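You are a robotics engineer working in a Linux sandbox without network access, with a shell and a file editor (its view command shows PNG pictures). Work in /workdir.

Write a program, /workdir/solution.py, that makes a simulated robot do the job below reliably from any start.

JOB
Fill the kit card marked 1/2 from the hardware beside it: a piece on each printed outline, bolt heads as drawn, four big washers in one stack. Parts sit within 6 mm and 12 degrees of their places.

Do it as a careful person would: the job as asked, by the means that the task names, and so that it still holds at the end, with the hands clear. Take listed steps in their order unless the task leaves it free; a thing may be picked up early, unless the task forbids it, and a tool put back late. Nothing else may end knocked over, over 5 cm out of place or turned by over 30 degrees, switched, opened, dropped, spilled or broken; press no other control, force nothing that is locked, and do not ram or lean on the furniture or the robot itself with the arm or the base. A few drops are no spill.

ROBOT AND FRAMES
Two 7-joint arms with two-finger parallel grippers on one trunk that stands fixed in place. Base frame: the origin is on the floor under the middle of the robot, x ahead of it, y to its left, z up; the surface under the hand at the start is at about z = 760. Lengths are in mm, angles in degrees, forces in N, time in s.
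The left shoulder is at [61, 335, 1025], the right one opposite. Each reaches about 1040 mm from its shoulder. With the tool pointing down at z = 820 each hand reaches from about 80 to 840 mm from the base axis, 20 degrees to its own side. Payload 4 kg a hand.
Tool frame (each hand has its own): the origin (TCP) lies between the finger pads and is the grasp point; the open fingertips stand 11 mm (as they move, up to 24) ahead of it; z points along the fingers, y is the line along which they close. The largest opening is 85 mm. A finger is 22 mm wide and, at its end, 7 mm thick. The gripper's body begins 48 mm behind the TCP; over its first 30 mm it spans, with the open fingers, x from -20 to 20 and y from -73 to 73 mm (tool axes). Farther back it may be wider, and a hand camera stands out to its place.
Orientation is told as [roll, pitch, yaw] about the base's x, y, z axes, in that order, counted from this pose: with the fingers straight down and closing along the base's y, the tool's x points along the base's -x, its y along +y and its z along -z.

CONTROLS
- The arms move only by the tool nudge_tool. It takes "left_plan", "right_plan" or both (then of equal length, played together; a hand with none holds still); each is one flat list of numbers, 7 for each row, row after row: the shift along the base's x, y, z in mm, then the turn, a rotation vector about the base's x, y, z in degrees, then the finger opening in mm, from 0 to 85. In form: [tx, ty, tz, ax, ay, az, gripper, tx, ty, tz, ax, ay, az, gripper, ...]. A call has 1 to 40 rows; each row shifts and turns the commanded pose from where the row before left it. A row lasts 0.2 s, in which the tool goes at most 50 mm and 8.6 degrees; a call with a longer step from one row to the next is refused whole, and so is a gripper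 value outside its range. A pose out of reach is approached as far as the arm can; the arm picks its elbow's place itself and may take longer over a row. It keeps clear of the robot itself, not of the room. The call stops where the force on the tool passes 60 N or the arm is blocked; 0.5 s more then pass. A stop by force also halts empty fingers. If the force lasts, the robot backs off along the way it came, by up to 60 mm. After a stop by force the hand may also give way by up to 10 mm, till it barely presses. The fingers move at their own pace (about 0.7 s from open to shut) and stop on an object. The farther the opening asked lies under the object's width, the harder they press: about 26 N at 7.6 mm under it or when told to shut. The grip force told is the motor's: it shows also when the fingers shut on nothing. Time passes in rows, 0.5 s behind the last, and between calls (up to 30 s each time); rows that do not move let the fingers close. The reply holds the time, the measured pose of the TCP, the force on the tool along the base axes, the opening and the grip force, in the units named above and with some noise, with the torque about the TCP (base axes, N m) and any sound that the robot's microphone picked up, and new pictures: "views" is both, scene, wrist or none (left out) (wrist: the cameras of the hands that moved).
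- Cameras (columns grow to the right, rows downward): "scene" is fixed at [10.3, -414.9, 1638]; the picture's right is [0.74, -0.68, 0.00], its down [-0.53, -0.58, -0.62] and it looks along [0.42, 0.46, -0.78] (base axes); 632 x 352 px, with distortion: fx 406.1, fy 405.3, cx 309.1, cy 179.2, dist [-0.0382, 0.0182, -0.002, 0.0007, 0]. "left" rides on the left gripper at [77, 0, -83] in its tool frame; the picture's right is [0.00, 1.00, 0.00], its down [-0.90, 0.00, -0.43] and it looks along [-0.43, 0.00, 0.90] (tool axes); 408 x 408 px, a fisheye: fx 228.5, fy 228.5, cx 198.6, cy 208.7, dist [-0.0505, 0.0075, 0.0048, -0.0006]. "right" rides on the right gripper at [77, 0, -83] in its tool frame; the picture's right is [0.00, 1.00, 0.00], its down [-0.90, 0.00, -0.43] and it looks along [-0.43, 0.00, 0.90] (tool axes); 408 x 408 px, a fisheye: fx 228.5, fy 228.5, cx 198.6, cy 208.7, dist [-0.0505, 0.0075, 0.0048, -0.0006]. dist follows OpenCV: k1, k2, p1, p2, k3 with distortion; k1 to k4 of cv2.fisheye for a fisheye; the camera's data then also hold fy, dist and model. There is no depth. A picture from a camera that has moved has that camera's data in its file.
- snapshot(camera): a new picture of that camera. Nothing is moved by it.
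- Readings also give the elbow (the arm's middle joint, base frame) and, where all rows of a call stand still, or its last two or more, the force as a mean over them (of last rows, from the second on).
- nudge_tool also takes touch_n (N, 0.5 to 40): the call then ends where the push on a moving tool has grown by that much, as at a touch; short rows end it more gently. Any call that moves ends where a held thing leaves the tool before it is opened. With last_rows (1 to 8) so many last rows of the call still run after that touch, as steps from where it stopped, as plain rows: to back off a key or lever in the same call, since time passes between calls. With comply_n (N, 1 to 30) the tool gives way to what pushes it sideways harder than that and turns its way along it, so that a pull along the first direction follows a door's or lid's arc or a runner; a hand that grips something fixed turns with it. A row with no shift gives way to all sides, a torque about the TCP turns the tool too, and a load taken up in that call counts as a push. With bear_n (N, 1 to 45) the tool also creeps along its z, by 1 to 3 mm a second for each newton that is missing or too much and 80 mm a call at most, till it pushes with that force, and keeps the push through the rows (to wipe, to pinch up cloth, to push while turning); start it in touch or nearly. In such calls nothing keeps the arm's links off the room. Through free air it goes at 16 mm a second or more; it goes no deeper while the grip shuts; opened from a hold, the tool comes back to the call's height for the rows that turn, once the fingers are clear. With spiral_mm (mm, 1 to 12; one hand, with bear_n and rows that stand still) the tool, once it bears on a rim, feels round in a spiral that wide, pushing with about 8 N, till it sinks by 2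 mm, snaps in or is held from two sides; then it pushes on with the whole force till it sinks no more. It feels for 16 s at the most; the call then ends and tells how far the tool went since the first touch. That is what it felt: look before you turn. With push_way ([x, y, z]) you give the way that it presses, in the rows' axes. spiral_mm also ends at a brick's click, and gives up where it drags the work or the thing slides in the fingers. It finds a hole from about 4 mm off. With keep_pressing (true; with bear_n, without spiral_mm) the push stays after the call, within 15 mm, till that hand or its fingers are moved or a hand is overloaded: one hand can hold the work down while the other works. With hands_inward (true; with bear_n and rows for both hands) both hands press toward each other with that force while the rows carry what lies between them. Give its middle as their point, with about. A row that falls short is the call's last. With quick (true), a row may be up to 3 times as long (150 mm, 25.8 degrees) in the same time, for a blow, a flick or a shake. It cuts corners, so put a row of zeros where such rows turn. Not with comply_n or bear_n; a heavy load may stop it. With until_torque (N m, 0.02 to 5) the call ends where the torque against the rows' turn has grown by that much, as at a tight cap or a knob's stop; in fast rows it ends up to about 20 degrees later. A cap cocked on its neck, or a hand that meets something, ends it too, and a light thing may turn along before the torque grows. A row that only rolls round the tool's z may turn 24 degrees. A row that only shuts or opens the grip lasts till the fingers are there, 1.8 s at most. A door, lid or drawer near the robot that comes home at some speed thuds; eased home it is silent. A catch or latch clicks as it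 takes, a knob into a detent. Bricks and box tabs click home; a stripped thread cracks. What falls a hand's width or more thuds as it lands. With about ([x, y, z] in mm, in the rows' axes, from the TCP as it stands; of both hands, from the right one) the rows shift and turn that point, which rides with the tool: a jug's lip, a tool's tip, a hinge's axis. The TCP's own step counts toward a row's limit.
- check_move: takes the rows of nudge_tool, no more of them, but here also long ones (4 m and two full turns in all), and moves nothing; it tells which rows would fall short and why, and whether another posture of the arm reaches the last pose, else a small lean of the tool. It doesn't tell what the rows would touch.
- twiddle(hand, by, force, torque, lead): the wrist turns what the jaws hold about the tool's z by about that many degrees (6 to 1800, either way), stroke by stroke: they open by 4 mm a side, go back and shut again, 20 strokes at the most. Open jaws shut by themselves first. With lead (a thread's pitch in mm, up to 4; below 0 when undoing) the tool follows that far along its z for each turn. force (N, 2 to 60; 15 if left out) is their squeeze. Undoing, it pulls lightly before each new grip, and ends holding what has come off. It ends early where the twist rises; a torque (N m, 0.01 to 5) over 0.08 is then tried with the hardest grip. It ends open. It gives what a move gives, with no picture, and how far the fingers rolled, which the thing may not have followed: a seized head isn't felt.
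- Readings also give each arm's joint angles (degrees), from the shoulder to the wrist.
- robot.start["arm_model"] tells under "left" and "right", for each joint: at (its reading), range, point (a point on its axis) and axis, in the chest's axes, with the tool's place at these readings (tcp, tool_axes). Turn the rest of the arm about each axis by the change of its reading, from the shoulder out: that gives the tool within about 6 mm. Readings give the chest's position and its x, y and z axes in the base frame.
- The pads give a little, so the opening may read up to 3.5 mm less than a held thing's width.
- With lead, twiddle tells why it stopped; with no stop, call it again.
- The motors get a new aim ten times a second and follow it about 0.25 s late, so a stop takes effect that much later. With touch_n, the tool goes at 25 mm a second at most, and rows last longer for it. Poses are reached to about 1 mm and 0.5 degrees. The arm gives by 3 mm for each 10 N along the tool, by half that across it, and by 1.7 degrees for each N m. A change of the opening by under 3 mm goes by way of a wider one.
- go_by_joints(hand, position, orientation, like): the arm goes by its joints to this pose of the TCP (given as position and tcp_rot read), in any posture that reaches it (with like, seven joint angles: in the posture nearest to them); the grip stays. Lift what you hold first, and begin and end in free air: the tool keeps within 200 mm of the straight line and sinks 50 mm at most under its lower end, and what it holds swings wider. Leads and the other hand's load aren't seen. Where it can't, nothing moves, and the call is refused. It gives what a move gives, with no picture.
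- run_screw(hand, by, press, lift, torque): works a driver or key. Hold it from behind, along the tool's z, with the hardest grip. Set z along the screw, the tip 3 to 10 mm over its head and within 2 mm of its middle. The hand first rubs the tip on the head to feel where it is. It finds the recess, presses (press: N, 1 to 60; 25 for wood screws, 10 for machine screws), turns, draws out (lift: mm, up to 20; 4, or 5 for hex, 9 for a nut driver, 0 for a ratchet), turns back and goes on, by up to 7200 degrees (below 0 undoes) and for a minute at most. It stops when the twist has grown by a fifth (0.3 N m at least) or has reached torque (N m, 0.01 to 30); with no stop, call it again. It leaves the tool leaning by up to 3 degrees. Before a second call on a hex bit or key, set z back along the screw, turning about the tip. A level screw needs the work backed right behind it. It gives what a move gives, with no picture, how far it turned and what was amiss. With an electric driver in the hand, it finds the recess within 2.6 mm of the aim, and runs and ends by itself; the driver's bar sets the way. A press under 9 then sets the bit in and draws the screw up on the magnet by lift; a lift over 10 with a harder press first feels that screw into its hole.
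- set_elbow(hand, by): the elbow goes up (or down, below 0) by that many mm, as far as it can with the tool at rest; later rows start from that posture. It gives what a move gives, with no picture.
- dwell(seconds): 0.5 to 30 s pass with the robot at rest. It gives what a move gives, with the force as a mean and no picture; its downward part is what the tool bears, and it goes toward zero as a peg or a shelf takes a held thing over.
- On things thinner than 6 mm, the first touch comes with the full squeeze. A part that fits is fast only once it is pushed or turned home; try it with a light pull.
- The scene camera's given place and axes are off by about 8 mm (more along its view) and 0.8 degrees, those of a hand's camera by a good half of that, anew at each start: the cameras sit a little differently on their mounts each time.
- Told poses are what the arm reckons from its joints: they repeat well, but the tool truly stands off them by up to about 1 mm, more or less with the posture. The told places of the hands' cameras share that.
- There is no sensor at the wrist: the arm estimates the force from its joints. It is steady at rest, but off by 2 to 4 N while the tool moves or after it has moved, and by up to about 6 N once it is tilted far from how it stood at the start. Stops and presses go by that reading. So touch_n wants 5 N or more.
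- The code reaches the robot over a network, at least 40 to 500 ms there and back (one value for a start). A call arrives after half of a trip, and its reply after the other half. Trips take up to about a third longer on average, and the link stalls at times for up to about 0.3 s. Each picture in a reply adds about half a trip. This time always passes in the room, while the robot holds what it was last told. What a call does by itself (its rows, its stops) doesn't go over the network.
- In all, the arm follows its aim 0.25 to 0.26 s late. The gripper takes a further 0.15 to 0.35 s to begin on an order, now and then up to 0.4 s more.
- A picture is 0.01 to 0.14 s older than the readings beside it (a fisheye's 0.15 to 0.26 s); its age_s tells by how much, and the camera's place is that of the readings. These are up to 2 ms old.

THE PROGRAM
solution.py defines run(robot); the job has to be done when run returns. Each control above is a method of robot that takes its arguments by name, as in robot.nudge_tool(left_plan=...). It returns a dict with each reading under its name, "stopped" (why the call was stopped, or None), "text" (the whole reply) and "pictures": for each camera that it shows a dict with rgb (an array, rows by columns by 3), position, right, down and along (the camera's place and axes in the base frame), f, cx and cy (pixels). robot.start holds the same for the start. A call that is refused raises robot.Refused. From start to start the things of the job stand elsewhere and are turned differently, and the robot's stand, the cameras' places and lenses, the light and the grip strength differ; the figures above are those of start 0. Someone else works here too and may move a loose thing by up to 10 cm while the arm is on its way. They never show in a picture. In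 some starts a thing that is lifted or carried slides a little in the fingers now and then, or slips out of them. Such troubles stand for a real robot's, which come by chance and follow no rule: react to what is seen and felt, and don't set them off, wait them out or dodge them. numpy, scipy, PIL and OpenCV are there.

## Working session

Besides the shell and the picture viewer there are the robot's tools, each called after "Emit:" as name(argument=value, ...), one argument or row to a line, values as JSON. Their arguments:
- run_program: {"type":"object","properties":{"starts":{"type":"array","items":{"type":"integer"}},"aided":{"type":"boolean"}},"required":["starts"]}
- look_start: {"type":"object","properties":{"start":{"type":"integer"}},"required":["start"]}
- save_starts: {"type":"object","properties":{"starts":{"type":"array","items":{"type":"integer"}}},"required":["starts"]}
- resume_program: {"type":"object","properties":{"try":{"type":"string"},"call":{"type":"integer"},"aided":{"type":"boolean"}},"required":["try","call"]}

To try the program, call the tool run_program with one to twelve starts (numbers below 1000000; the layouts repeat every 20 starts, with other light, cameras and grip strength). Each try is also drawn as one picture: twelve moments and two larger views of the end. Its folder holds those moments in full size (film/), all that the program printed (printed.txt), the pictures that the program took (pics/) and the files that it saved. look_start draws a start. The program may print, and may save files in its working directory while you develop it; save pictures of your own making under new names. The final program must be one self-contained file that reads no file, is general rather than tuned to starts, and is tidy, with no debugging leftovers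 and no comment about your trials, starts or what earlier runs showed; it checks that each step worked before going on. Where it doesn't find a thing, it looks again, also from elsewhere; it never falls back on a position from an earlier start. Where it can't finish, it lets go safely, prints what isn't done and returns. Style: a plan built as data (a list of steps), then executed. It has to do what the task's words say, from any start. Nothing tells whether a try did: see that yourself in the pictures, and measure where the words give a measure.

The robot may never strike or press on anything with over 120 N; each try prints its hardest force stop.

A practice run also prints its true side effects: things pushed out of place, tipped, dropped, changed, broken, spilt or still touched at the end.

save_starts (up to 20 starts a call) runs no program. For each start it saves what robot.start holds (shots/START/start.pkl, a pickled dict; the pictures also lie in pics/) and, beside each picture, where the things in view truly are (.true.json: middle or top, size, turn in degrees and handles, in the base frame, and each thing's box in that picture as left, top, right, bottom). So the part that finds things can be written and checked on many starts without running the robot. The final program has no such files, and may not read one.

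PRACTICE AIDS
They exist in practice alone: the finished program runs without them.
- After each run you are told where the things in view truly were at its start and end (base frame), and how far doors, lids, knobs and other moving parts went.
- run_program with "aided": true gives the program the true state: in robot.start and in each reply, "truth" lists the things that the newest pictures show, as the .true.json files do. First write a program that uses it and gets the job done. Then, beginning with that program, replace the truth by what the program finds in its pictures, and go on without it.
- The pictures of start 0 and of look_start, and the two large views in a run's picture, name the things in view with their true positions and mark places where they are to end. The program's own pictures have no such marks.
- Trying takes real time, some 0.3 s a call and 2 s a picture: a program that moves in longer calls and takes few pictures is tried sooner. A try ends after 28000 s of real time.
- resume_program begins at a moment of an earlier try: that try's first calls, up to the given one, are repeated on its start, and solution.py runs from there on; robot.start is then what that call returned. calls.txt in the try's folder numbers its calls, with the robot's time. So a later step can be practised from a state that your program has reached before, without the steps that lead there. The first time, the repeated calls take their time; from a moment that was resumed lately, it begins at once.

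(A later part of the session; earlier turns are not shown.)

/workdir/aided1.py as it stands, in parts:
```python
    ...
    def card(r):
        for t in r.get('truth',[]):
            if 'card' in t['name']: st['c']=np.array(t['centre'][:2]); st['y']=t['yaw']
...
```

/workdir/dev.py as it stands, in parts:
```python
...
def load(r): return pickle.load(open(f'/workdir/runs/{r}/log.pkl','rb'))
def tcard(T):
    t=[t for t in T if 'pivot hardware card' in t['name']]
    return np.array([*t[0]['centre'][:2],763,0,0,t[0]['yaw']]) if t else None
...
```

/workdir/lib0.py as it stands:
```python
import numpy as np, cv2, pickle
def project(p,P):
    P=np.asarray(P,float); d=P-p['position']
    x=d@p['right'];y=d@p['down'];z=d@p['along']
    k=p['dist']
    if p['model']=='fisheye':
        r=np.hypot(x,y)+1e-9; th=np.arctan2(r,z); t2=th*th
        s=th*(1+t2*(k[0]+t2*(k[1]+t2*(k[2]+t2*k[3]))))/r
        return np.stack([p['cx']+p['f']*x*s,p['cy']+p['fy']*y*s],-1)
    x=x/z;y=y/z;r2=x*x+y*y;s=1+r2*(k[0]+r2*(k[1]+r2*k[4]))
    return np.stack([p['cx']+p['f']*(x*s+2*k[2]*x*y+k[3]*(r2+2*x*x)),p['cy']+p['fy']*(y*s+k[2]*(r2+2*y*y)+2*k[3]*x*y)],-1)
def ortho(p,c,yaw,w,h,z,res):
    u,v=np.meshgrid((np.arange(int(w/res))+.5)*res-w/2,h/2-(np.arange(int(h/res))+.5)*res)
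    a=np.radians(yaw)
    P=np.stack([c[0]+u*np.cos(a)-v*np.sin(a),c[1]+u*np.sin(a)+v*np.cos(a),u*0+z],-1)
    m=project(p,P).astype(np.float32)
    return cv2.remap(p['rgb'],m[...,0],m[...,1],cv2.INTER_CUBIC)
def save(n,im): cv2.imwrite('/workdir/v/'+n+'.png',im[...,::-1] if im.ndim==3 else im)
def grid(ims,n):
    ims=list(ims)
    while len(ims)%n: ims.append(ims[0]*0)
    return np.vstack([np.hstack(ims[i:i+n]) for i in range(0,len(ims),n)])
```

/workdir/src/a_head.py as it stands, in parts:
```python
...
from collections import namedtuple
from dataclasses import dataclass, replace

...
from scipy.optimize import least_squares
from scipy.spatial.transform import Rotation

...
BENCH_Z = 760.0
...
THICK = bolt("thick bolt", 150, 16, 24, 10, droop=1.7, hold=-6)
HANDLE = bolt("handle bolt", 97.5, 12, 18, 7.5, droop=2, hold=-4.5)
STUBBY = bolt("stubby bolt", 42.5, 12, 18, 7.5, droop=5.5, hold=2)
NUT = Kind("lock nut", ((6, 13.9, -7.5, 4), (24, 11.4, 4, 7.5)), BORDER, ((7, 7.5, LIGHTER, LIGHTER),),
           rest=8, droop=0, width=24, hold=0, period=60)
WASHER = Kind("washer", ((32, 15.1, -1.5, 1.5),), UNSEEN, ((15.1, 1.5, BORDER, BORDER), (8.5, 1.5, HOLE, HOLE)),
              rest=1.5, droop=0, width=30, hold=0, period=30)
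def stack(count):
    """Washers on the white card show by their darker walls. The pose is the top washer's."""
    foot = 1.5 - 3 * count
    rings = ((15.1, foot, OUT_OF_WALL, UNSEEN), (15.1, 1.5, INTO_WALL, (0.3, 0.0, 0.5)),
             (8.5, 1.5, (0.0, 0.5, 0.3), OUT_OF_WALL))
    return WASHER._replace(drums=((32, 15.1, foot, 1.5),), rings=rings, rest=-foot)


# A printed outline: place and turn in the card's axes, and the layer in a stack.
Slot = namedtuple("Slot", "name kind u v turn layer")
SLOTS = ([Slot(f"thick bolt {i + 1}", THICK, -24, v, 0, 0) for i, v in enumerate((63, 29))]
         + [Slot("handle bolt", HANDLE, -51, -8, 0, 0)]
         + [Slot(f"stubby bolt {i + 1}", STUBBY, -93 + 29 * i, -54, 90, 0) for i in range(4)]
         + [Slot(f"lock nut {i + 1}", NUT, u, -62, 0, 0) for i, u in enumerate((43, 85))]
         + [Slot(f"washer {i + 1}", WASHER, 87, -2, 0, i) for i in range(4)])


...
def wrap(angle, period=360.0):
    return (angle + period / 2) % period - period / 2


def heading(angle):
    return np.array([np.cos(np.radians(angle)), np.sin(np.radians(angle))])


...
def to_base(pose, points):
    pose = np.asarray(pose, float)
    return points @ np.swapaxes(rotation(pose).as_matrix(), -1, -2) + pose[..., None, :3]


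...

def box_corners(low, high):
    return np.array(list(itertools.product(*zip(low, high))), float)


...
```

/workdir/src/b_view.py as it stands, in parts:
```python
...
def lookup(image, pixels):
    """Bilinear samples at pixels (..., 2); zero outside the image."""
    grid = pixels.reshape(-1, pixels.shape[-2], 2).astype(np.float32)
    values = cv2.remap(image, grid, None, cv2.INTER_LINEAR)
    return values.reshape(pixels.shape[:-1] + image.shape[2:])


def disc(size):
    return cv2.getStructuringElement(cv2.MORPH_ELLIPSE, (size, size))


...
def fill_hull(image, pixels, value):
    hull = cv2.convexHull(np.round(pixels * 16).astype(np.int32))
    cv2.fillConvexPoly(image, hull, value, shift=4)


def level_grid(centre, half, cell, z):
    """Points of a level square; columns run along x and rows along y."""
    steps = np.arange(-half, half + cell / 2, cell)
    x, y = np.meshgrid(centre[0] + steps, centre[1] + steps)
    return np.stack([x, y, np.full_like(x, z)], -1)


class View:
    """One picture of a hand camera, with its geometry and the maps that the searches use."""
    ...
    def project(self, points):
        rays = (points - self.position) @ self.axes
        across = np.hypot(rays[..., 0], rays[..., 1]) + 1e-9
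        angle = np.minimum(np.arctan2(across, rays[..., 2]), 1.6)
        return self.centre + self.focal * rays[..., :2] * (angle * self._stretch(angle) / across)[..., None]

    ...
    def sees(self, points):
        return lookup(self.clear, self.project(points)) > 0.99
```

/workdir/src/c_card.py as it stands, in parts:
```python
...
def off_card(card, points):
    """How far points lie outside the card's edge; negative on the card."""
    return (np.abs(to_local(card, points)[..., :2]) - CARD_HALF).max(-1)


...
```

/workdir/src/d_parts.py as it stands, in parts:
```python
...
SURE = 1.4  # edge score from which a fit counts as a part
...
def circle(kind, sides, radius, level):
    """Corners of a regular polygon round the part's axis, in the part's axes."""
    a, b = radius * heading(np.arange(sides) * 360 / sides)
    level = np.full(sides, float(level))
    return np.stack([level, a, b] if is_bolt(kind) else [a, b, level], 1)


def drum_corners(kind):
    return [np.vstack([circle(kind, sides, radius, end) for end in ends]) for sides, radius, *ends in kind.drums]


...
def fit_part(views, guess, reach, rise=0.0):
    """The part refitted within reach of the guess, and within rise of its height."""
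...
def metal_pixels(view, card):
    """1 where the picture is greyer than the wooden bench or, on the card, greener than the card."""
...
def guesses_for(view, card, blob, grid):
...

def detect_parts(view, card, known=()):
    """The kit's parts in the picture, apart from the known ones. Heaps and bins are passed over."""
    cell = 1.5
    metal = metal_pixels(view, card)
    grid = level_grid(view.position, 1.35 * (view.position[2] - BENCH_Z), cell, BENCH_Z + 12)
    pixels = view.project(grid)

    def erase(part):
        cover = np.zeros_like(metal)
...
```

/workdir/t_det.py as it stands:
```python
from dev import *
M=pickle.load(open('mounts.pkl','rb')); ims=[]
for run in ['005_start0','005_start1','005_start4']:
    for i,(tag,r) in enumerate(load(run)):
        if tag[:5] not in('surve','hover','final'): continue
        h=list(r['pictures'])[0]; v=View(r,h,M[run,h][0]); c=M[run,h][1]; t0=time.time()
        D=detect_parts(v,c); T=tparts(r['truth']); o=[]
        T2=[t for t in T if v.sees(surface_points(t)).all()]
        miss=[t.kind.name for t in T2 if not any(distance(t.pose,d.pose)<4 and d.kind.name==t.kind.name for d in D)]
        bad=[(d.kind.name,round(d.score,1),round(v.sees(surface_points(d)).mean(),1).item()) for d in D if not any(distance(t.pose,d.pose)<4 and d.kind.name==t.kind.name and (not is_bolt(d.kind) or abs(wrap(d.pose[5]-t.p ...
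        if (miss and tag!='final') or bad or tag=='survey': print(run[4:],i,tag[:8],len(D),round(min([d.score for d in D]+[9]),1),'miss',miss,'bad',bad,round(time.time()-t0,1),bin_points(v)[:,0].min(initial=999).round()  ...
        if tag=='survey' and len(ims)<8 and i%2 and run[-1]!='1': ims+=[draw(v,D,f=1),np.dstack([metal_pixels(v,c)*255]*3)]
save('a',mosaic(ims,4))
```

View /workdir/start0/pics/000_scene.png

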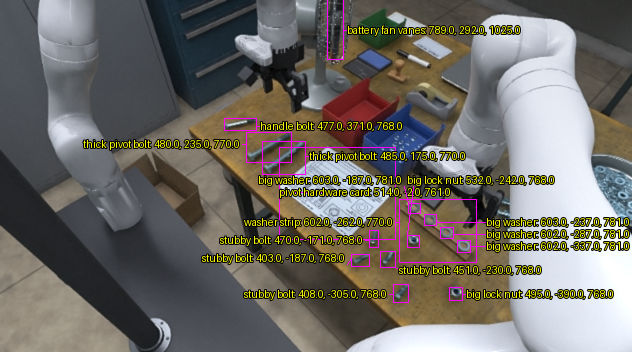

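```bash
cd /workdir && python t_det.py 2>&1 | tail -60; nproc; free -g
```

```text
start0 5 survey 4 2.0 miss [] bad [('lock nut', 2.0, 1.0)] 3.6 667.0
start0 6 survey 3 2.5 miss [] bad [] 2.6 655.0
start0 7 hover th 3 1.8 miss [] bad [('handle bolt', 2.1, 1.0)] 1.4 
start0 18 hover th 3 1.5 miss [] bad [('stubby bolt', 1.5, 1.0)] 1.5 
start0 40 final 9 1.9 miss ['stubby bolt'] bad [('washer', 1.9, 0.7)] 3.5 
start0 41 final 5 1.9 miss [] bad [('stubby bolt', 1.9, 1.0)] 2.4 
start0 42 final 3 1.5 miss ['stubby bolt'] bad [('thick bolt', 1.5, 1.0)] 1.7 
start0 47 survey 14 1.7 miss [] bad [('stubby bolt', 2.7, 1.0), ('handle bolt', 1.7, 1.0), ('handle bolt', 1.9, 1.0), ('stubby bolt', 2.2, 1.0)] 3.5 664.0
start0 48 survey 8 2.4 miss ['washer', 'washer'] bad [] 1.8 999.0
start0 49 hover st 10 1.6 miss ['lock nut'] bad [('stubby bolt', 1.7, 1.0), ('stubby bolt', 2.0, 1.0), ('stubby bolt', 1.6, 0.9), ('stubby bolt', 1.8, 0.7)] 3.1 
start0 71 hover st 8 1.4 miss [] bad [('stubby bolt', 1.5, 1.0), ('washer', 1.4, 0.4)] 1.8 
start0 115 hover bi 6 1.4 miss [] bad [('stubby bolt', 1.4, 0.3), ('stubby bolt', 1.4, 0.5)] 1.1 
start0 137 hover bi 6 1.4 miss [] bad [('stubby bolt', 1.8, 1.0), ('stubby bolt', 2.1, 1.0), ('stubby bolt', 1.5, 0.7), ('stubby bolt', 1.4, 1.0)] 1.7 
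start0 148 hover bi 5 1.5 miss [] bad [('stubby bolt', 2.0, 1.0), ('handle bolt', 1.7, 0.8), ('lock nut', 1.5, 1.0), ('washer', 1.5, 1.0)] 2.3 
start0 159 final 10 1.8 miss ['washer', 'washer', 'washer', 'washer'] bad [('lock nut', 1.8, 1.0)] 4.3 
start0 160 final 9 1.9 miss ['stubby bolt', 'washer', 'washer', 'washer', 'washer'] bad [('stubby bolt', 1.9, 1.0), ('handle bolt', 1.9, 1.0), ('stubby bolt', 2.1, 1.0)] 4.9 
start0 161 final 10 1.8 miss ['washer', 'washer', 'washer', 'washer'] bad [('lock nut', 2.7, 1.0)] 4.0 
start1 5 survey 3 2.6 miss [] bad [] 2.9 999.0
start1 6 survey 3 2.3 miss [] bad [] 2.3 999.0
start1 7 hover ha 3 2.5 miss ['thick bolt'] bad [('handle bolt', 2.5, 1.0), ('stubby bolt', 2.5, 1.0)] 4.1 
start1 18 hover th 3 1.5 miss [] bad [('stubby bolt', 1.5, 1.0)] 1.8 
start1 41 final 6 1.4 miss [] bad [('handle bolt', 1.4, 1.0), ('stubby bolt', 1.5, 0.9)] 2.7 
start1 42 final 3 1.6 miss ['thick bolt', 'stubby bolt', 'stubby bolt'] bad [('thick bolt', 1.6, 1.0)] 1.5 
start1 47 survey 13 2.1 miss [] bad [] 3.9 999.0
start1 48 survey 12 1.8 miss [] bad [('stubby bolt', 2.2, 1.0), ('handle bolt', 1.8, 1.0)] 2.7 999.0
start1 60 hover bi 7 1.9 miss ['washer'] bad [('stubby bolt', 1.9, 0.9)] 2.1 
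start1 71 hover bi 7 2.2 miss [] bad [('stubby bolt', 2.3, 1.0), ('stubby bolt', 2.4, 1.0)] 1.4 
start1 82 hover bi 7 1.8 miss ['stubby bolt'] bad [('handle bolt', 2.1, 1.0), ('stubby bolt', 1.8, 1.0), ('stubby bolt', 2.2, 1.0), ('stubby bolt', 2.4, 1.0), ('stubby bolt', 2.3, 1.0)] 1.9 
start1 93 hover bi 7 1.8 miss [] bad [('handle bolt', 2.1, 1.0), ('handle bolt', 2.0, 1.0), ('stubby bolt', 2.3, 1.0), ('handle bolt', 1.8, 1.0)] 2.4 
start1 104 hover bi 6 1.6 miss [] bad [('stubby bolt', 1.7, 1.0), ('stubby bolt', 1.6, 1.0)] 1.9 
start1 126 hover st 4 1.8 miss [] bad [('stubby bolt', 2.0, 0.8), ('stubby bolt', 1.8, 1.0)] 1.7 
start1 137 hover st 2 1.7 miss [] bad [('stubby bolt', 1.7, 0.9)] 2.5 
start1 159 final 10 2.1 miss ['washer', 'washer', 'washer', 'washer'] bad [('lock nut', 2.1, 1.0)] 3.0 
start1 160 final 11 1.4 miss ['washer', 'washer', 'washer', 'washer'] bad [('stubby bolt', 1.4, 0.9), ('thick bolt', 1.5, 1.0), ('lock nut', 2.4, 1.0)] 4.9 
start4 5 survey 4 1.6 miss [] bad [('lock nut', 1.6, 1.0)] 2.9 517.0
start4 6 survey 3 2.2 miss [] bad [] 1.8 508.0
start4 7 hover th 3 2.1 miss ['thick bolt'] bad [('thick bolt', 2.2, 1.0), ('handle bolt', 2.1, 1.0)] 1.7 
start4 18 hover th 3 1.7 miss ['thick bolt'] bad [('handle bolt', 2.1, 1.0), ('thick bolt', 1.7, 1.0)] 2.3 
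start4 40 final 9 1.9 miss [] bad [('stubby bolt', 2.5, 1.0)] 3.5 
start4 41 final 5 1.8 miss [] bad [('stubby bolt', 1.8, 1.0)] 2.0 
start4 47 survey 14 1.8 miss [] bad [('stubby bolt', 2.5, 1.0), ('handle bolt', 1.8, 1.0), ('stubby bolt', 2.5, 1.0), ('stubby bolt', 1.9, 1.0)] 5.7 524.0
start4 48 survey 12 1.6 miss [] bad [('stubby bolt', 2.2, 1.0), ('handle bolt', 2.1, 1.0)] 2.6 999.0
start4 60 hover st 12 1.4 miss [] bad [('washer', 2.2, 0.7), ('stubby bolt', 1.5, 1.0), ('stubby bolt', 1.8, 0.8), ('stubby bolt', 2.0, 1.0), ('stubby bolt', 2.0, 1.0), ('handle bolt', 1.5, 0.8), ('handle bolt', 1.4, 1.0), ('stubby bolt', 1.4, 0.5)] 4.4 
start4 71 hover st 5 1.4 miss [] bad [('handle bolt', 1.4, 0.9)] 3.1 
start4 115 hover bi 5 1.6 miss [] bad [('stubby bolt', 1.6, 0.9)] 1.4 
start4 126 hover bi 7 1.5 miss [] bad [('stubby bolt', 2.1, 1.0), ('stubby bolt', 1.5, 1.0), ('stubby bolt', 1.5, 0.8)] 2.2 
start4 137 hover bi 7 1.5 miss [] bad [('stubby bolt', 1.9, 1.0), ('handle bolt', 1.5, 1.0), ('stubby bolt', 1.9, 1.0), ('stubby bolt', 1.8, 1.0)] 3.3 
start4 148 hover bi 1 2.0 miss ['washer'] bad [] 0.2 
start4 159 final 13 1.4 miss ['washer', 'washer', 'washer'] bad [('stubby bolt', 1.4, 0.7), ('lock nut', 1.4, 1.0), ('handle bolt', 1.5, 0.9)] 6.5 
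start4 160 final 8 1.5 miss ['stubby bolt', 'stubby bolt', 'stubby bolt', 'washer', 'washer', 'washer'] bad [('handle bolt', 1.7, 1.0), ('stubby bolt', 1.5, 1.0), ('stubby bolt', 2.2, 1.0)] 3.2 
start4 161 final 10 1.5 miss ['washer', 'washer', 'washer'] bad [('lock nut', 2.0, 1.0), ('thick bolt', 1.5, 1.0)] 3.6 
2
               total        used        free      shared  buff/cache   available
Mem:               3           0           3           0           0           3
Swap:              0           0           0
```

View /workdir/v/a.png

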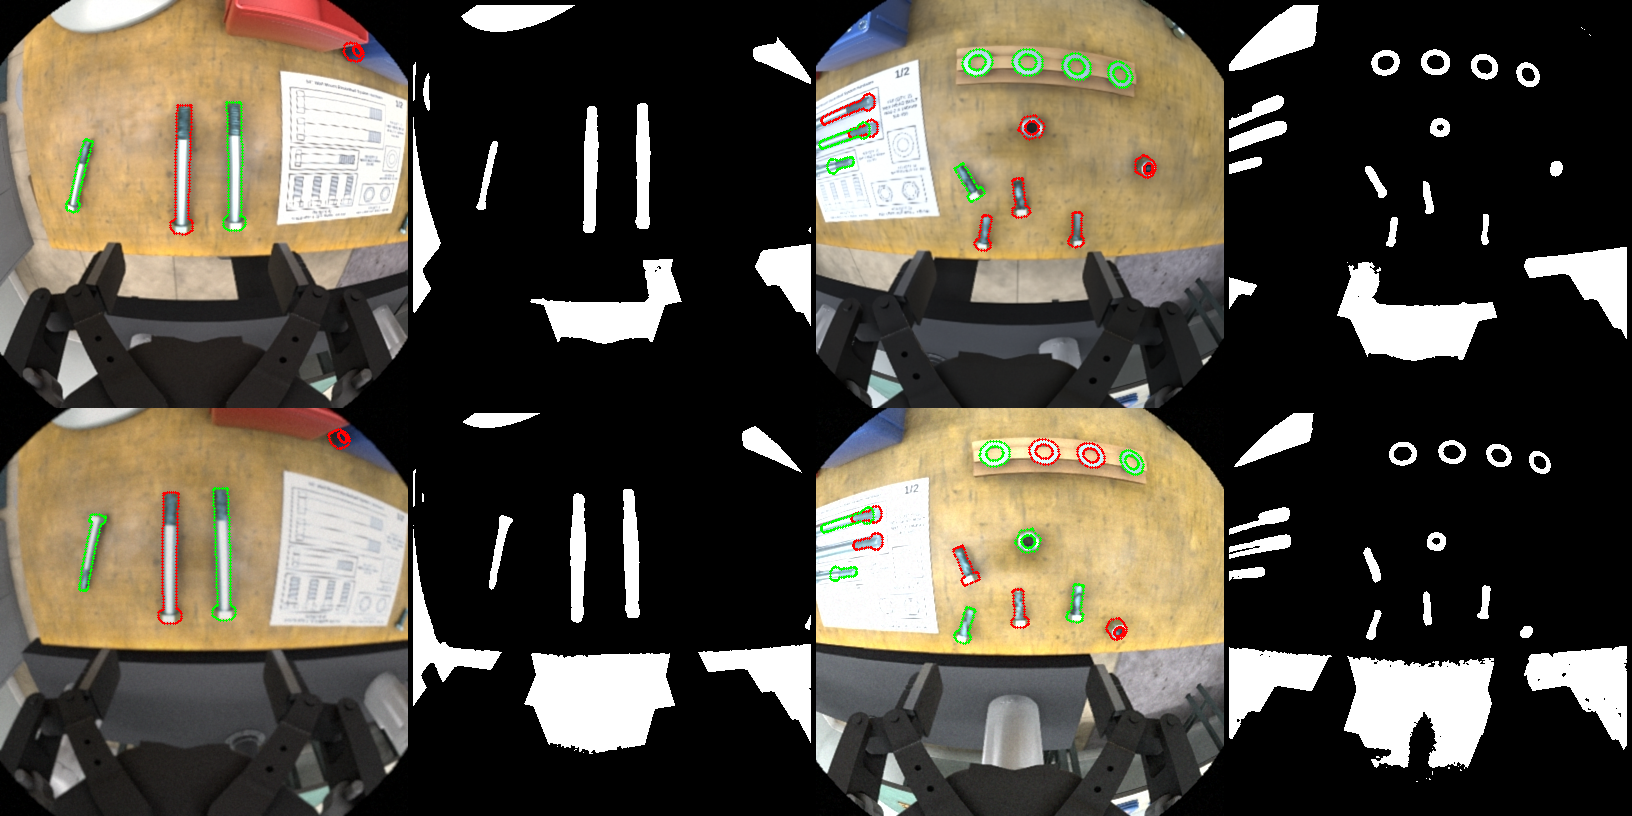

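```bash
cd /workdir && cat > t_bin.py <<'E'
from dev import *
M=pickle.load(open('mounts.pkl','rb')); ims=[]
for run in ['005_start0','005_start1','005_start4']:
    L=load(run)
    for i,(tag,r) in enumerate(L):
        if tag!='calib': continue
        h=list(r['pictures'])[0]; v=View(r,h,M[run,h][0]); c=M[run,h][1]
        im=cv2.resize(np.ascontiguousarray(v.picture['rgb']),None,fx=1.3,fy=1.3,interpolation=cv2.INTER_CUBIC)
        for t in r['truth']:
            if 'bin' in t['name']:
                if i==2: print(t)
                s=t.get('size')
        if i in (2,44,45): ims.append(im)
save('a',mosaic(ims,3))
E
python t_bin.py
```

```text
(no output)
```

View /workdir/v/a.png

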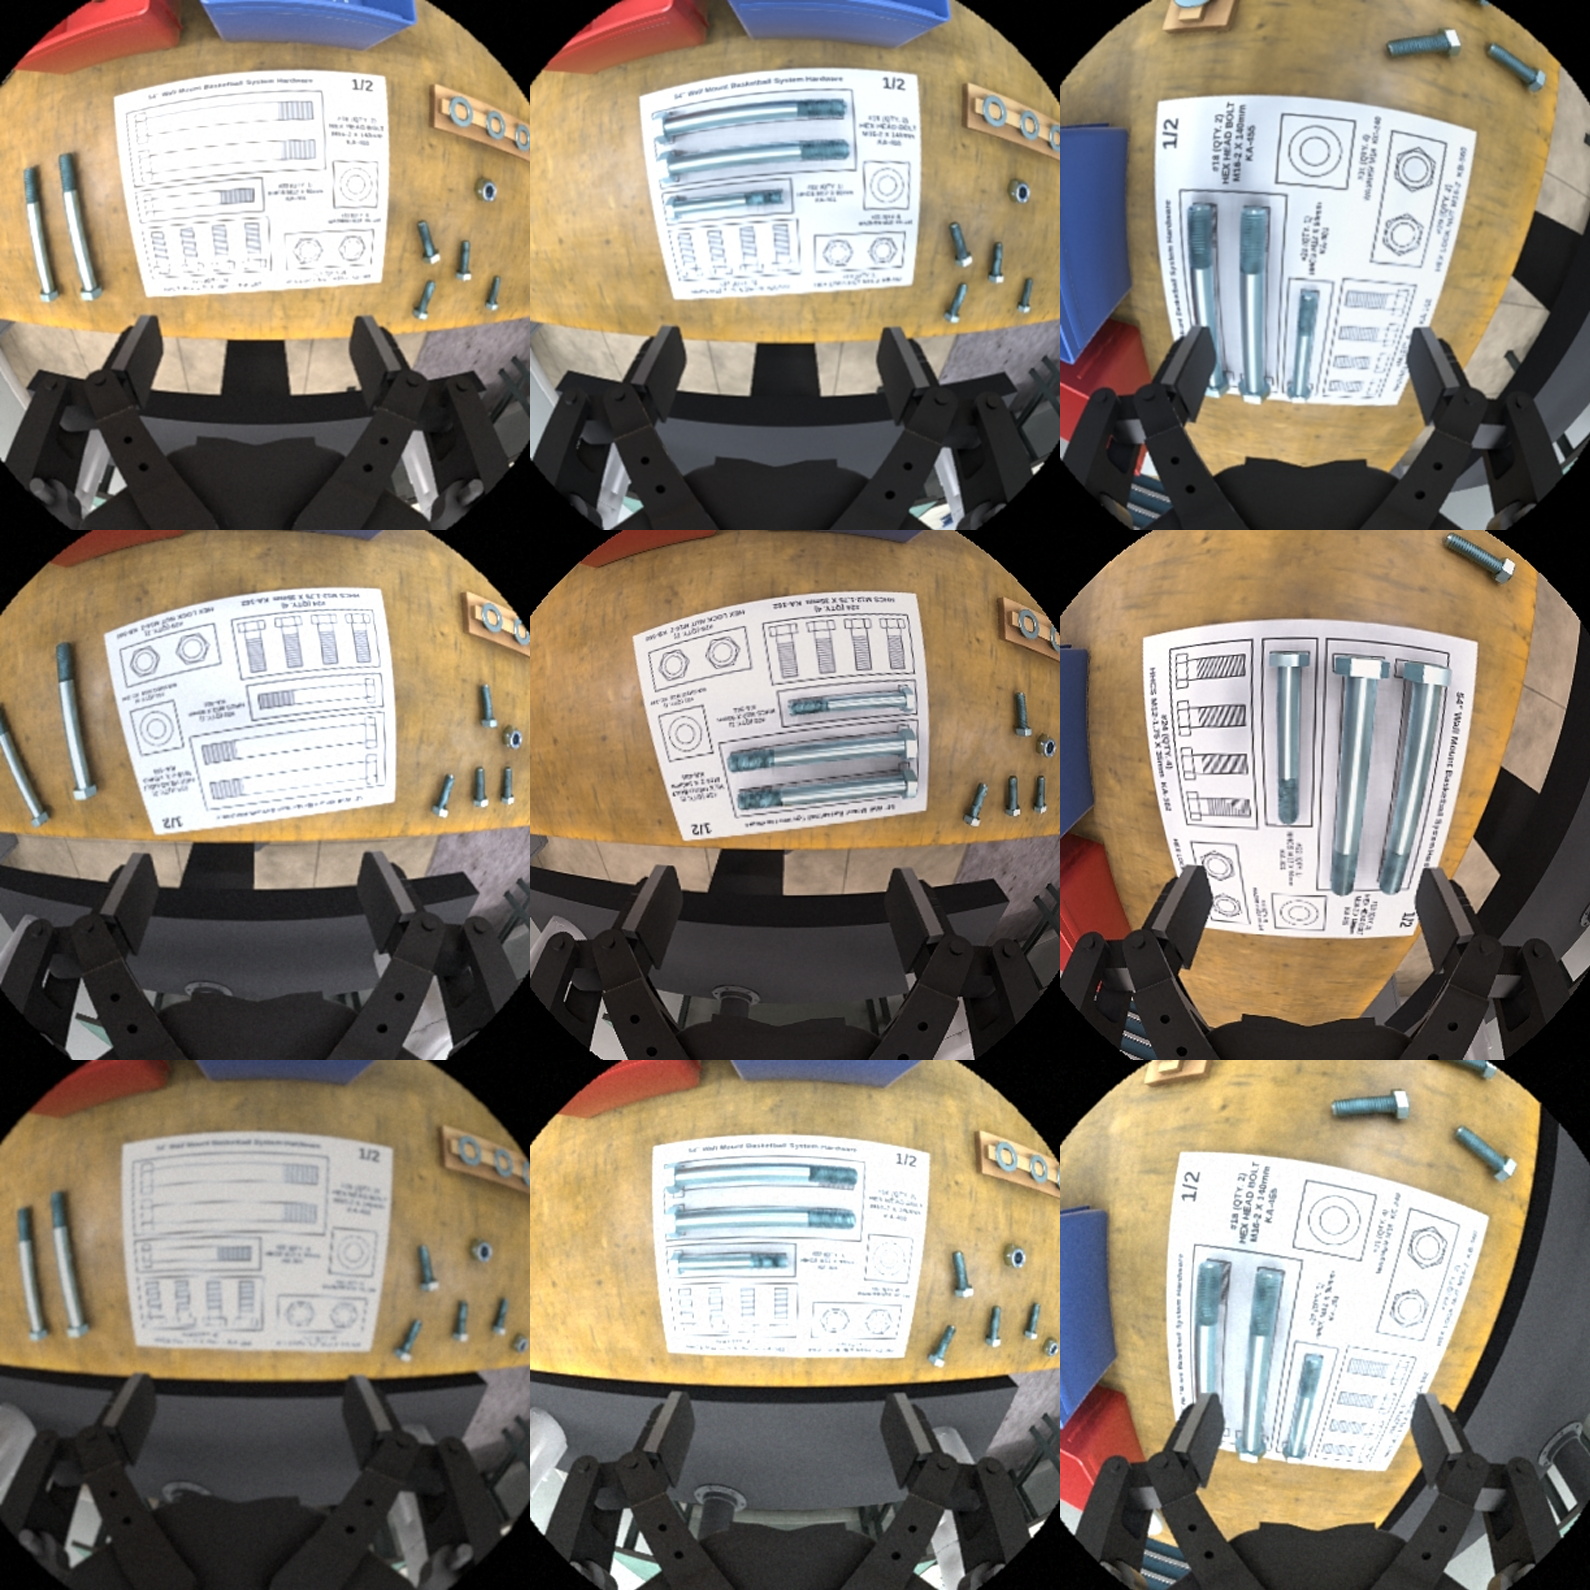

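```bash
cd /workdir && cat > t_bin.py <<'E'
from dev import *
import json
from lib0 import project
names=set()
for s in range(20):
    T=json.load(open(glob.glob(f'shots/{s}/pics/*scene.true.json')[0]))
    if s==0: print(type(T), list(T)[:3] if isinstance(T,dict) else '')
    T=T if isinstance(T,list) else T.get('things',T)
    names|={t['name'] for t in T}
print(names)
L=load('005_start0')
print({t['name'] for _,r in L for t in r.get('truth',[])})
E
python t_bin.py; cat survey.py | head -40
```

```text
<class 'dict'> ['time_s', 'things']
{'small washer', 'pivot hardware card', 'reject bin', 'battery fan vanes', 'thick pivot bolt', 'big washer', 'stubby bolt', 'big lock nut', 'thin long bolt', 'handle bolt', 'washer strip'}
{'thick pivot bolt', 'big washer', 'stubby bolt', 'small washer', 'small washer bin', 'pivot hardware card', 'big lock nut', 'thin long bolt', 'handle bolt', 'rusty small nut', 'battery fan', 'reject bin', 'washer strip', 'battery fan vanes'}
import json,pickle,numpy as np
for s in range(20):
    d=pickle.load(open(f'shots/{s}/start.pkl','rb'))
    th={}
    for c in ['scene','left','right']:
        for t in json.load(open(f'shots/{s}/pics/000_{c}.true.json'))['things']:
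            th[(t['name'],tuple(t.get('centre',t.get('top',[]))))]=t
    print('==',s,d['left_position'],d['right_position'],d['left_tcp_rot'],d['right_tcp_rot'],'scene',d['pictures']['scene']['position'],d['pictures']['scene']['rgb'].shape,d['pictures']['left']['rgb'].shape,d['pictures']['left']['f'],d['chest position'])
    by={}
    for (n,c),t in th.items():
        by.setdefault(n,[]).append(f"{c[0]:.0f},{c[1]:.0f},{c[2]:.0f}@{t.get('yaw')}")
        by.setdefault(n+'#',set()).add(tuple(t.get('size',[])))
    for n in by:
        if n[-1]!='#': print('  ',n,[tuple(int(v) for v in x) for x in by[n+'#']],' '.join(by[n]))
```

```bash
cd /workdir && cat > t_bin.py <<'E'
from dev import *
import json
ims=[]
for s in (0,2,3,5,7,8):
    r=pickle.load(open(f'shots/{s}/start.pkl','rb'))
    v=View(r,'left',np.zeros(6))
    T=json.load(open(f'shots/{s}/pics/000_left.true.json'))['things']+json.load(open(f'shots/{s}/pics/000_scene.true.json'))['things']
    f=2
    im=cv2.resize(np.ascontiguousarray(v.picture['rgb']),None,fx=f,fy=f,interpolation=cv2.INTER_CUBIC)
    seen=set()
    for t in T:
        if 'bin' in t['name'] and t['name'] not in seen:
            seen.add(t['name'])
            print(s,t['name'],t['centre'],t['size'],t['yaw'],t.get('foot_top_z'),tcard(T))
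            h=np.array(t['size'])/2
            P=to_base(np.r_[t['centre'],0,0,t['yaw']],box_corners(-h,h))
            for q in v.project(P): cv2.circle(im,tuple(np.round(q*f).astype(int).tolist()),3,(0,255,0),-1)
    ims.append(im[150:650,200:])
save('a',mosaic(ims,3))
E
python t_bin.py
```

```text
5 reject bin [790.0, 175.0, 805.0] [130.0, 200.0, 90.0] 90.0 [760.0, 850.0] [561.  22. 763.   0.   0. -93.]
7 reject bin [690.0, 175.0, 805.0] [130.0, 200.0, 90.0] 90.0 [760.0, 850.0] [ 444.   37.  763.    0.    0. -100.]
```

View /workdir/v/a.png

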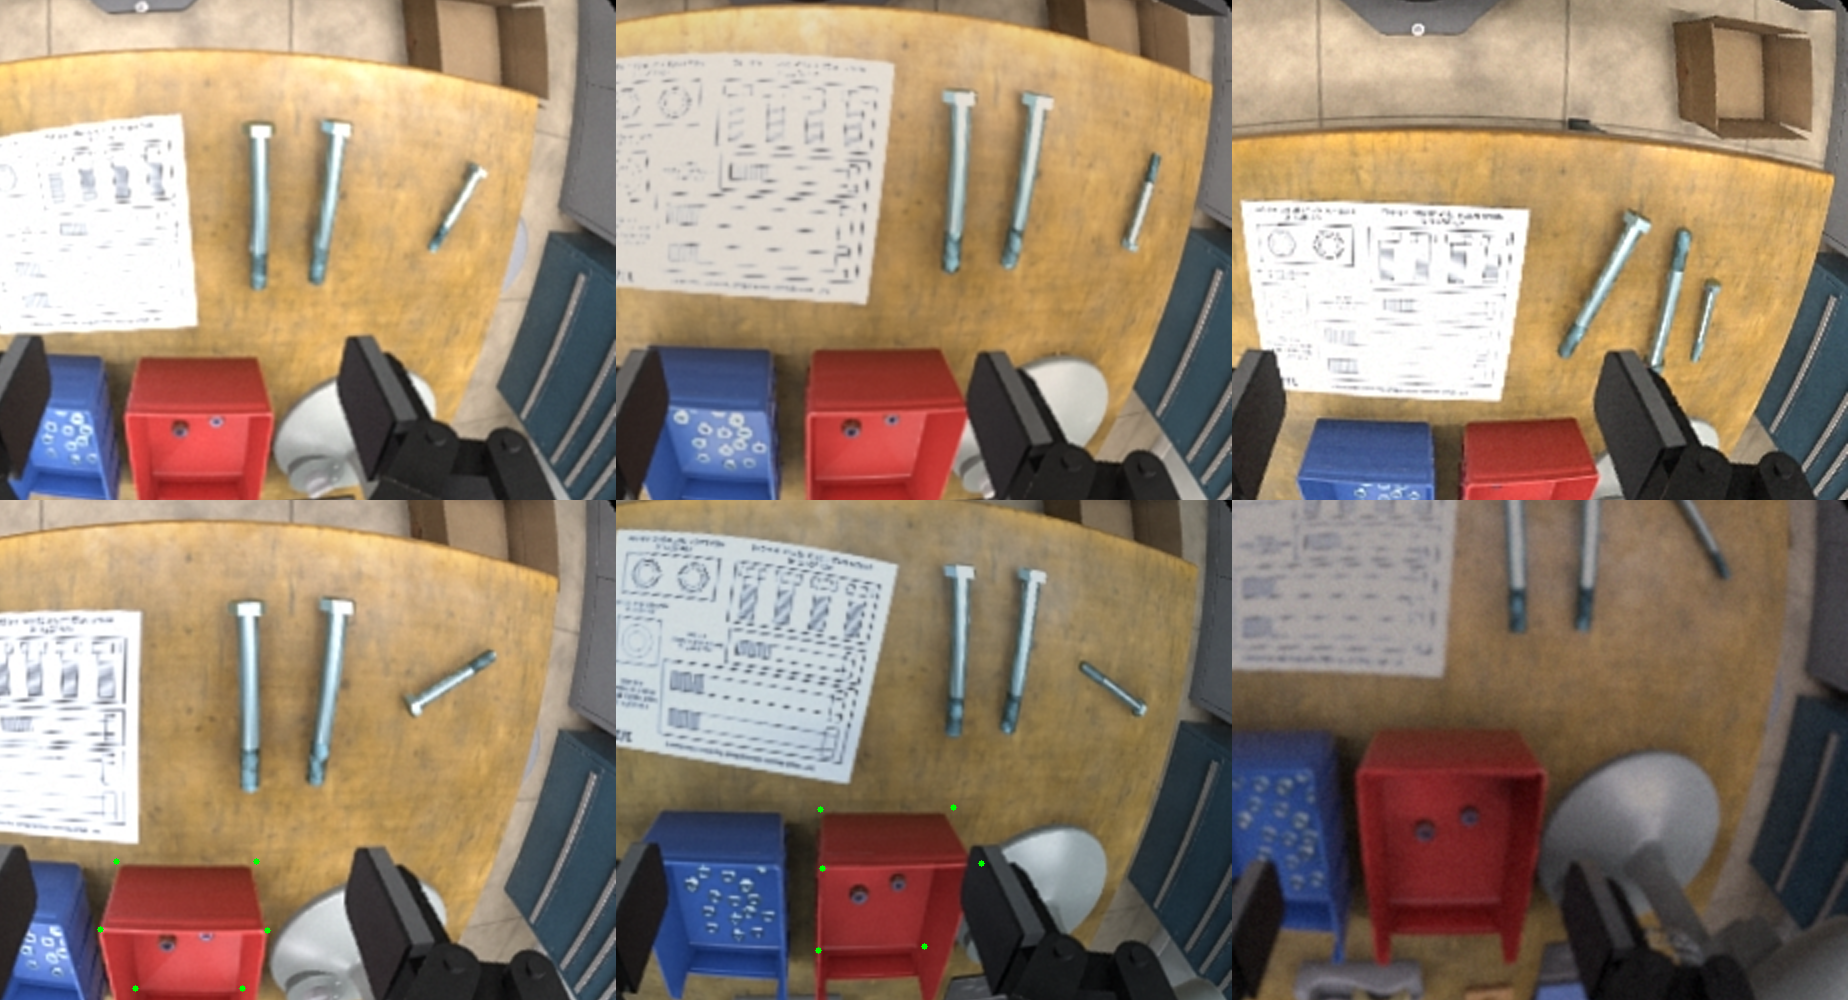

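```bash
cd /workdir && cat > t_bin2.py <<'E'
from dev import *
import json
M=pickle.load(open('mounts.pkl','rb')); ims=[]
def stats(v,c,bx,tag):
    def col(P):
        P=np.array(P,float)[None]; ok=v.sees(P)[0]
        return np.median(lookup(v.colour,v.project(P))[0][ok],0) if ok.any() else np.full(3,np.nan)
    g=level_grid(v.position,150,6,760).reshape(-1,3); g=g[(off_card(c,g)>5)&(g[:,0]>c[0]-100)&(g[:,0]<bx-10)]
    w=col(g); r=col([(bx+6,y,z) for y in range(130,220,10) for z in (765,770)]); b=col([(bx+6,y,z) for y in range(-20,60,10) for z in (765,770)])
    f=lambda a:np.array([a[0]-a[1],a[2]-a[1]])
    print(tag,'wood',f(w).round(2).tolist(),'red',(f(r)-f(w)).round(2).tolist(),'blue',(f(b)-f(w)).round(2).tolist())
np.set_printoptions(precision=2)
for run in ['005_start0','005_start1','005_start4']:
    L=load(run)
    B={t['name']:t['centre'] for _,r in L for t in r.get('truth',[]) if 'bin' in t['name']}; print(B)
    for i,(tag,r) in enumerate(L):
        if i in (2,44):
            h=list(r['pictures'])[0]; v=View(r,h,M[run,h][0]); v.colour=v.colour.astype(float).astype(np.float32); stats(v,M[run,h][1],B['reject bin'][0]-100,run+h)
E
python t_bin2.py | sed -E 's/([0-9]\.[0-9]{2})[0-9]+/\1/g'
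```

```text
{'small washer bin': [740.0, -35.0, 805.0], 'reject bin': [740.0, 125.0, 805.0]}
005_start0left wood [0.18, -0.37] red [0.25, -0.02] blue [-0.14, 0.49]
005_start0right wood [0.12, -0.31] red [0.31, -0.03] blue [-0.12, 0.41]
{}Traceback (most recent call last):
  File "/workdir/t_bin2.py", line 18, in <module>
    h=list(r['pictures'])[0]; v=View(r,h,M[run,h][0]); v.colour=v.colour.astype(float).astype(np.float32); stats(v,M[run,h][1],B['reject bin'][0]-100,run+h)
                                                                                                                               ~^^^^^^^^^^^^^^
KeyError: 'reject bin'
```

```bash
cd /workdir && cat > t_bin2.py <<'E'
from dev import *
M=pickle.load(open('mounts.pkl','rb')); ims=[]
for run in ['005_start0','005_start1','005_start4']:
    L=load(run)
    for i,(tag,r) in enumerate(L):
        if i in (2,44):
            h=list(r['pictures'])[0]; v=View(r,h,M[run,h][0]); c=M[run,h][1]
            for y in (125,-35):
                P=np.array([[ (x,c[1]+y,760) for x in c[0]+np.arange(108,190,6)]],float)
                col=lookup(v.colour,v.project(P))[0]
                a=col[:,0]-col[:,1] if y>0 else col[:,2]-col[:,1]
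                print(run[4:],h,y,round(c[0]+108),' '.join(f'{q:.2f}' for q in a))
E
python t_bin2.py
```

```text
start0 left 125 622 0.19 0.19 0.21 0.20 0.39 0.55 0.63 0.68 0.75 0.77 0.88 0.89 0.90 1.01
start0 left -35 622 -0.29 -0.28 -0.26 -0.25 0.12 0.24 0.32 0.36 0.38 0.40 0.43 0.46 0.00 0.00
start0 right 125 622 0.13 0.15 0.16 0.16 0.45 0.52 0.58 0.65 0.69 0.67 0.84 0.83 0.88 0.96
start0 right -35 622 -0.25 -0.24 -0.24 -0.23 0.04 0.24 0.32 0.38 0.41 0.38 0.48 0.29 0.00 0.00
start1 left 125 534 0.21 0.19 0.20 0.20 0.20 0.22 0.21 0.22 0.25 0.23 0.54 0.69 0.77 0.78
start1 left -35 534 -0.16 -0.32 -0.32 -0.35 -0.35 -0.35 -0.32 -0.32 -0.28 -0.27 -0.18 0.00 0.00 0.00
start1 right 125 534 0.25 0.25 0.25 0.26 0.26 0.26 0.25 0.27 0.28 0.27 0.53 0.74 0.78 0.84
start1 right -35 534 -0.28 -0.35 -0.35 -0.39 -0.38 -0.38 -0.35 -0.35 -0.32 -0.31 -0.04 0.00 0.00 0.00
start4 left 125 446 0.17 0.16 0.17 0.16 0.18 0.20 0.17 0.19 0.42 0.64 0.71 0.76 0.80 0.86
start4 left -35 446 -0.36 -0.37 -0.37 -0.35 -0.34 -0.31 -0.30 -0.30 0.03 0.22 0.29 0.32 0.00 0.00
start4 right 125 446 0.16 0.14 0.15 0.15 0.16 0.17 0.15 0.17 0.34 0.55 0.64 0.68 0.72 0.78
start4 right -35 446 -0.34 -0.37 -0.35 -0.34 -0.33 -0.29 -0.29 -0.30 0.05 0.14 0.25 0.31 0.00 0.00
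```

```bash
cd /workdir && python - <<'E'
import re
p='src/a_head.py'; s=open(p).read()
s=s.replace('''# A printed outline: place and turn in the card's axes, and the layer in a stack.
Slot = namedtuple("Slot", "name kind u v turn layer")
SLOTS = ([Slot(f"thick bolt {i + 1}", THICK, -24, v, 0, 0) for i, v in enumerate((63, 29))]
         + [Slot("handle bolt", HANDLE, -51, -8, 0, 0)]
         + [Slot(f"stubby bolt {i + 1}", STUBBY, -93 + 29 * i, -54, 90, 0) for i in range(4)]
         + [Slot(f"lock nut {i + 1}", NUT, u, -62, 0, 0) for i, u in enumerate((43, 85))]
         + [Slot(f"washer {i + 1}", WASHER, 87, -2, 0, i) for i in range(4)])
''','''# A printed outline: its place and turn in the card's axes, and how many pieces it takes.
Slot = namedtuple("Slot", "name kind u v turn pieces")
STACK = Slot("washer stack", WASHER, 87, -2, 0, 4)
SLOTS = [*(Slot(f"thick bolt {i + 1}", THICK, -24, v, 0, 1) for i, v in enumerate((63, 29))),
         Slot("handle bolt", HANDLE, -51, -8, 0, 1),
         *(Slot(f"stubby bolt {i + 1}", STUBBY, -93 + 29 * i, -54, 90, 1) for i in range(4)),
         *(Slot(f"lock nut {i + 1}", NUT, u, -62, 0, 1) for i, u in enumerate((43, 85))),
         STACK]
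''')
s=s.replace('''def box_corners(''','''def at_height(pose, z):
    return np.r_[pose[:2], z, pose[3:]]


def follow(pose, old, new, period=360.0):
    """The pose carried along by a thing that has shifted and turned on the bench from old to new."""
    turn = wrap(new[5] - old[5], period)
    x, y = pose[:2] - old[:2]
    return np.r_[new[:2] + x * heading(turn) + y * heading(turn + 90), pose[2:5], pose[5] + turn]


def box_corners(''')
s=s.replace("from dataclasses import dataclass, replace","from dataclasses import dataclass")
s=s.replace("from scipy.spatial.transform","from scipy.spatial import cKDTree\nfrom scipy.spatial.transform")
open(p,'w').write(s)

p='src/d_parts.py'; s=open(p).read()
s=s[:s.index('def detect_parts')]+'''def silhouette(view, part):
    cover = np.zeros(view.light.shape, np.uint8)
    for corners in drum_corners(part.kind):
        fill_hull(cover, view.project(to_base(part.pose, corners)), 1)
    return cover


def detect_parts(view, card, known=()):
    """The kit's parts that lie wholly in the picture, apart from the known ones. A patch of metal
    counts only where such parts account for most of it, so heaps and bins are passed over."""
    cell = 1.5
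    metal = metal_pixels(view, card)
    grid = level_grid(view.position, 1.1 * (view.position[2] - BENCH_Z), cell, BENCH_Z + 12)
    pixels = view.project(grid)
    cut_off = cv2.erode(view.sees(grid).astype(np.uint8), disc(5), borderValue=0) == 0

    def erase(part):
        metal[cv2.dilate(silhouette(view, part), disc(7)) > 0] = 0

    def explain(blob, window):
        found, area = [], blob.sum()
        while len(found) < 4:
            fits = [fit_part([view], guess, 6) for guess in guesses_for(view, card, blob, grid[window])]
            fits = [fit for fit in fits if fit.score > SURE and metal[silhouette(view, fit) > 0].mean() > 0.4]
            if not fits:
                break
            found.append(max(fits, key=lambda fit: (fit.score - 1) * max(fit.kind.drums[-1][3], 20) ** 0.5))
            erase(found[-1])
            blob = blob & (lookup(metal, pixels[window]) > 0)
        return found if blob.sum() < 0.35 * area else []

    for part in known:
        erase(part)
    joined = cv2.morphologyEx(lookup(metal, pixels), cv2.MORPH_CLOSE, disc(3))
    count, labels, stats, _ = cv2.connectedComponentsWithStats(joined)
    parts = []
    for label in range(1, count):
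        left, top, width, height, area = stats[label]
        window = np.s_[max(top - 8, 0):top + height + 8, max(left - 8, 0):left + width + 8]
        blob = labels[window] == label
        if 120 < area * cell ** 2 < 9000 and not cut_off[window][blob].any():
            parts += explain(blob, window)
    return parts


def bin_points(view, card):
    """Points on the walls of the blue and red bins, whose rims overhang their feet."""
    grid = level_grid(view.position, 300, 3.0, BENCH_Z)
    red, green, blue = np.moveaxis(lookup(view.colour, view.project(grid)), -1, 0)
    bench = view.sees(grid) & (off_card(card, grid) > 3)
    wood = bench & (off_card(card, grid) < 30)
    redness, blueness = (tint - np.median(tint[wood]) for tint in (red - green, blue - green))
    bins = (bench & ((redness > 0.3) | (blueness > 0.48)) & (grid[..., 0] > card[0] + 90)).astype(np.uint8)
    core = cv2.morphologyEx(bins * ((redness > 0.42) | (blueness > 0.6)), cv2.MORPH_OPEN, disc(3))
    bins = cv2.dilate(cv2.morphologyEx(bins, cv2.MORPH_OPEN, disc(3)) & cv2.dilate(core, disc(15)), disc(9))
    rim = bins > cv2.erode(bins, disc(3))
    return np.vstack([grid[rim][::2] + [0, 0, height] for height in (30, 50, 70, 90)])


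'''
open(p,'w').write(s)
E
cat > t_bin2.py <<'E'
from dev import *
M=pickle.load(open('mounts.pkl','rb')); ims=[]
for run in ['005_start0','005_start1','005_start4']:
    L=load(run)
    for i,(tag,r) in enumerate(L):
        if tag=='calib':
            h=list(r['pictures'])[0]; v=View(r,h,M[run,h][0]); c=M[run,h][1]
            P=bin_points(v,c)
            print(run[4:],h,i,len(P),[round(P[np.abs(P[:,1]-c[1]-y)<25,0].min(initial=999)) for y in range(-150,250,50)])
E
python t_bin2.py;  python t_det.py 2>&1 | sed 's/bin_points(v)/bin_points(v,c)/' | head -3; sed -i 's/bin_points(v)/bin_points(v,c)/' t_det.py; python t_det.py | grep -v final
```

```text
start0 left 2 632 [688, 700, 694, 694, 646, 703, 718, 703]
start0 left 3 492 [999, 645, 735, 738, 636, 636, 684, 747]
start0 left 4 600 [685, 649, 775, 763, 646, 760, 637, 637]
start0 right 44 616 [691, 697, 688, 688, 640, 697, 712, 697]
start0 right 45 500 [999, 644, 725, 728, 635, 635, 707, 722]
start0 right 46 592 [679, 637, 637, 637, 637, 751, 634, 634]
start1 left 2 176 [999, 999, 999, 999, 999, 591, 621, 597]
start1 left 3 460 [999, 585, 585, 585, 588, 669, 693, 663]
start1 left 4 552 [628, 694, 676, 661, 586, 583, 583, 999]
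start1 right 44 168 [999, 999, 999, 999, 999, 591, 621, 594]
start1 right 45 464 [999, 586, 586, 586, 589, 667, 595, 637]
start1 right 46 532 [602, 587, 584, 587, 584, 584, 584, 999]
start4 left 2 392 [999, 508, 493, 999, 493, 529, 544, 535]
start4 left 3 448 [999, 483, 483, 483, 486, 483, 552, 588]
start4 left 4 604 [516, 486, 486, 486, 486, 582, 483, 489]
start4 right 44 384 [999, 512, 494, 999, 488, 485, 485, 488]
start4 right 45 432 [999, 495, 555, 558, 489, 486, 495, 543]
start4 right 46 572 [513, 486, 483, 483, 486, 483, 483, 486]
Traceback (most recent call last):
  File "/workdir/t_det.py", line 11, in <module>
    if (miss and tag!='final') or bad or tag=='survey': print(run[4:],i,tag[:8],len(D),round(min([d.score for d in D]+[9]),1),'miss',miss,'bad',bad,round(time.time()-t0,1),bin_points(v,c)[:,0].min(initial=999).round() if tag=='survey' else '')
start0 5 survey 3 2.5 miss [] bad [] 2.1 634.0
start0 6 survey 3 2.5 miss [] bad [] 2.4 634.0
start0 47 survey 10 2.4 miss [] bad [] 2.7 637.0
start0 48 survey 7 2.4 miss ['washer', 'washer', 'washer'] bad [] 2.0 999.0
start0 49 hover st 5 2.4 miss ['lock nut'] bad [] 1.1 
start0 71 hover st 4 2.2 miss ['lock nut'] bad [] 0.8 
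start0 104 hover bi 2 2.7 miss ['washer'] bad [] 0.4 
start1 5 survey 3 2.6 miss [] bad [] 2.0 585.0
start1 6 survey 3 2.3 miss [] bad [] 2.6 593.0
start1 47 survey 11 2.2 miss ['thick bolt', 'thick bolt'] bad [] 2.7 591.0
start1 48 survey 10 2.6 miss [] bad [] 2.0 999.0
start1 49 hover bi 6 2.3 miss ['stubby bolt'] bad [] 1.1 
start1 60 hover bi 3 2.4 miss ['stubby bolt', 'washer', 'washer'] bad [] 0.6 
start1 71 hover bi 3 2.3 miss ['washer'] bad [] 0.7 
start1 82 hover bi 3 2.3 miss ['stubby bolt'] bad [('stubby bolt', 2.3, 1.0)] 0.6 
start1 115 hover st 2 2.3 miss ['stubby bolt'] bad [] 0.6 
start1 126 hover st 1 2.2 miss ['stubby bolt'] bad [] 0.3 
start4 5 survey 3 2.4 miss [] bad [] 1.8 493.0
start4 6 survey 3 2.2 miss [] bad [] 2.2 493.0
start4 7 hover th 1 2.3 miss ['thick bolt', 'handle bolt'] bad [('thick bolt', 2.3, 1.0)] 0.5 
start4 18 hover th 3 2.1 miss ['thick bolt'] bad [('handle bolt', 2.1, 1.0), ('stubby bolt', 2.2, 1.0)] 1.4 
start4 47 survey 9 2.2 miss ['lock nut'] bad [] 2.0 497.0
start4 48 survey 8 1.6 miss ['lock nut', 'washer', 'washer'] bad [('washer', 1.6, 1.0)] 2.0 999.0
start4 93 hover bi 4 1.9 miss ['lock nut'] bad [] 0.7 
start4 137 hover bi 2 2.2 miss ['washer'] bad [] 0.4 
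start4 148 hover bi 1 2.0 miss ['washer'] bad [] 0.2 
```

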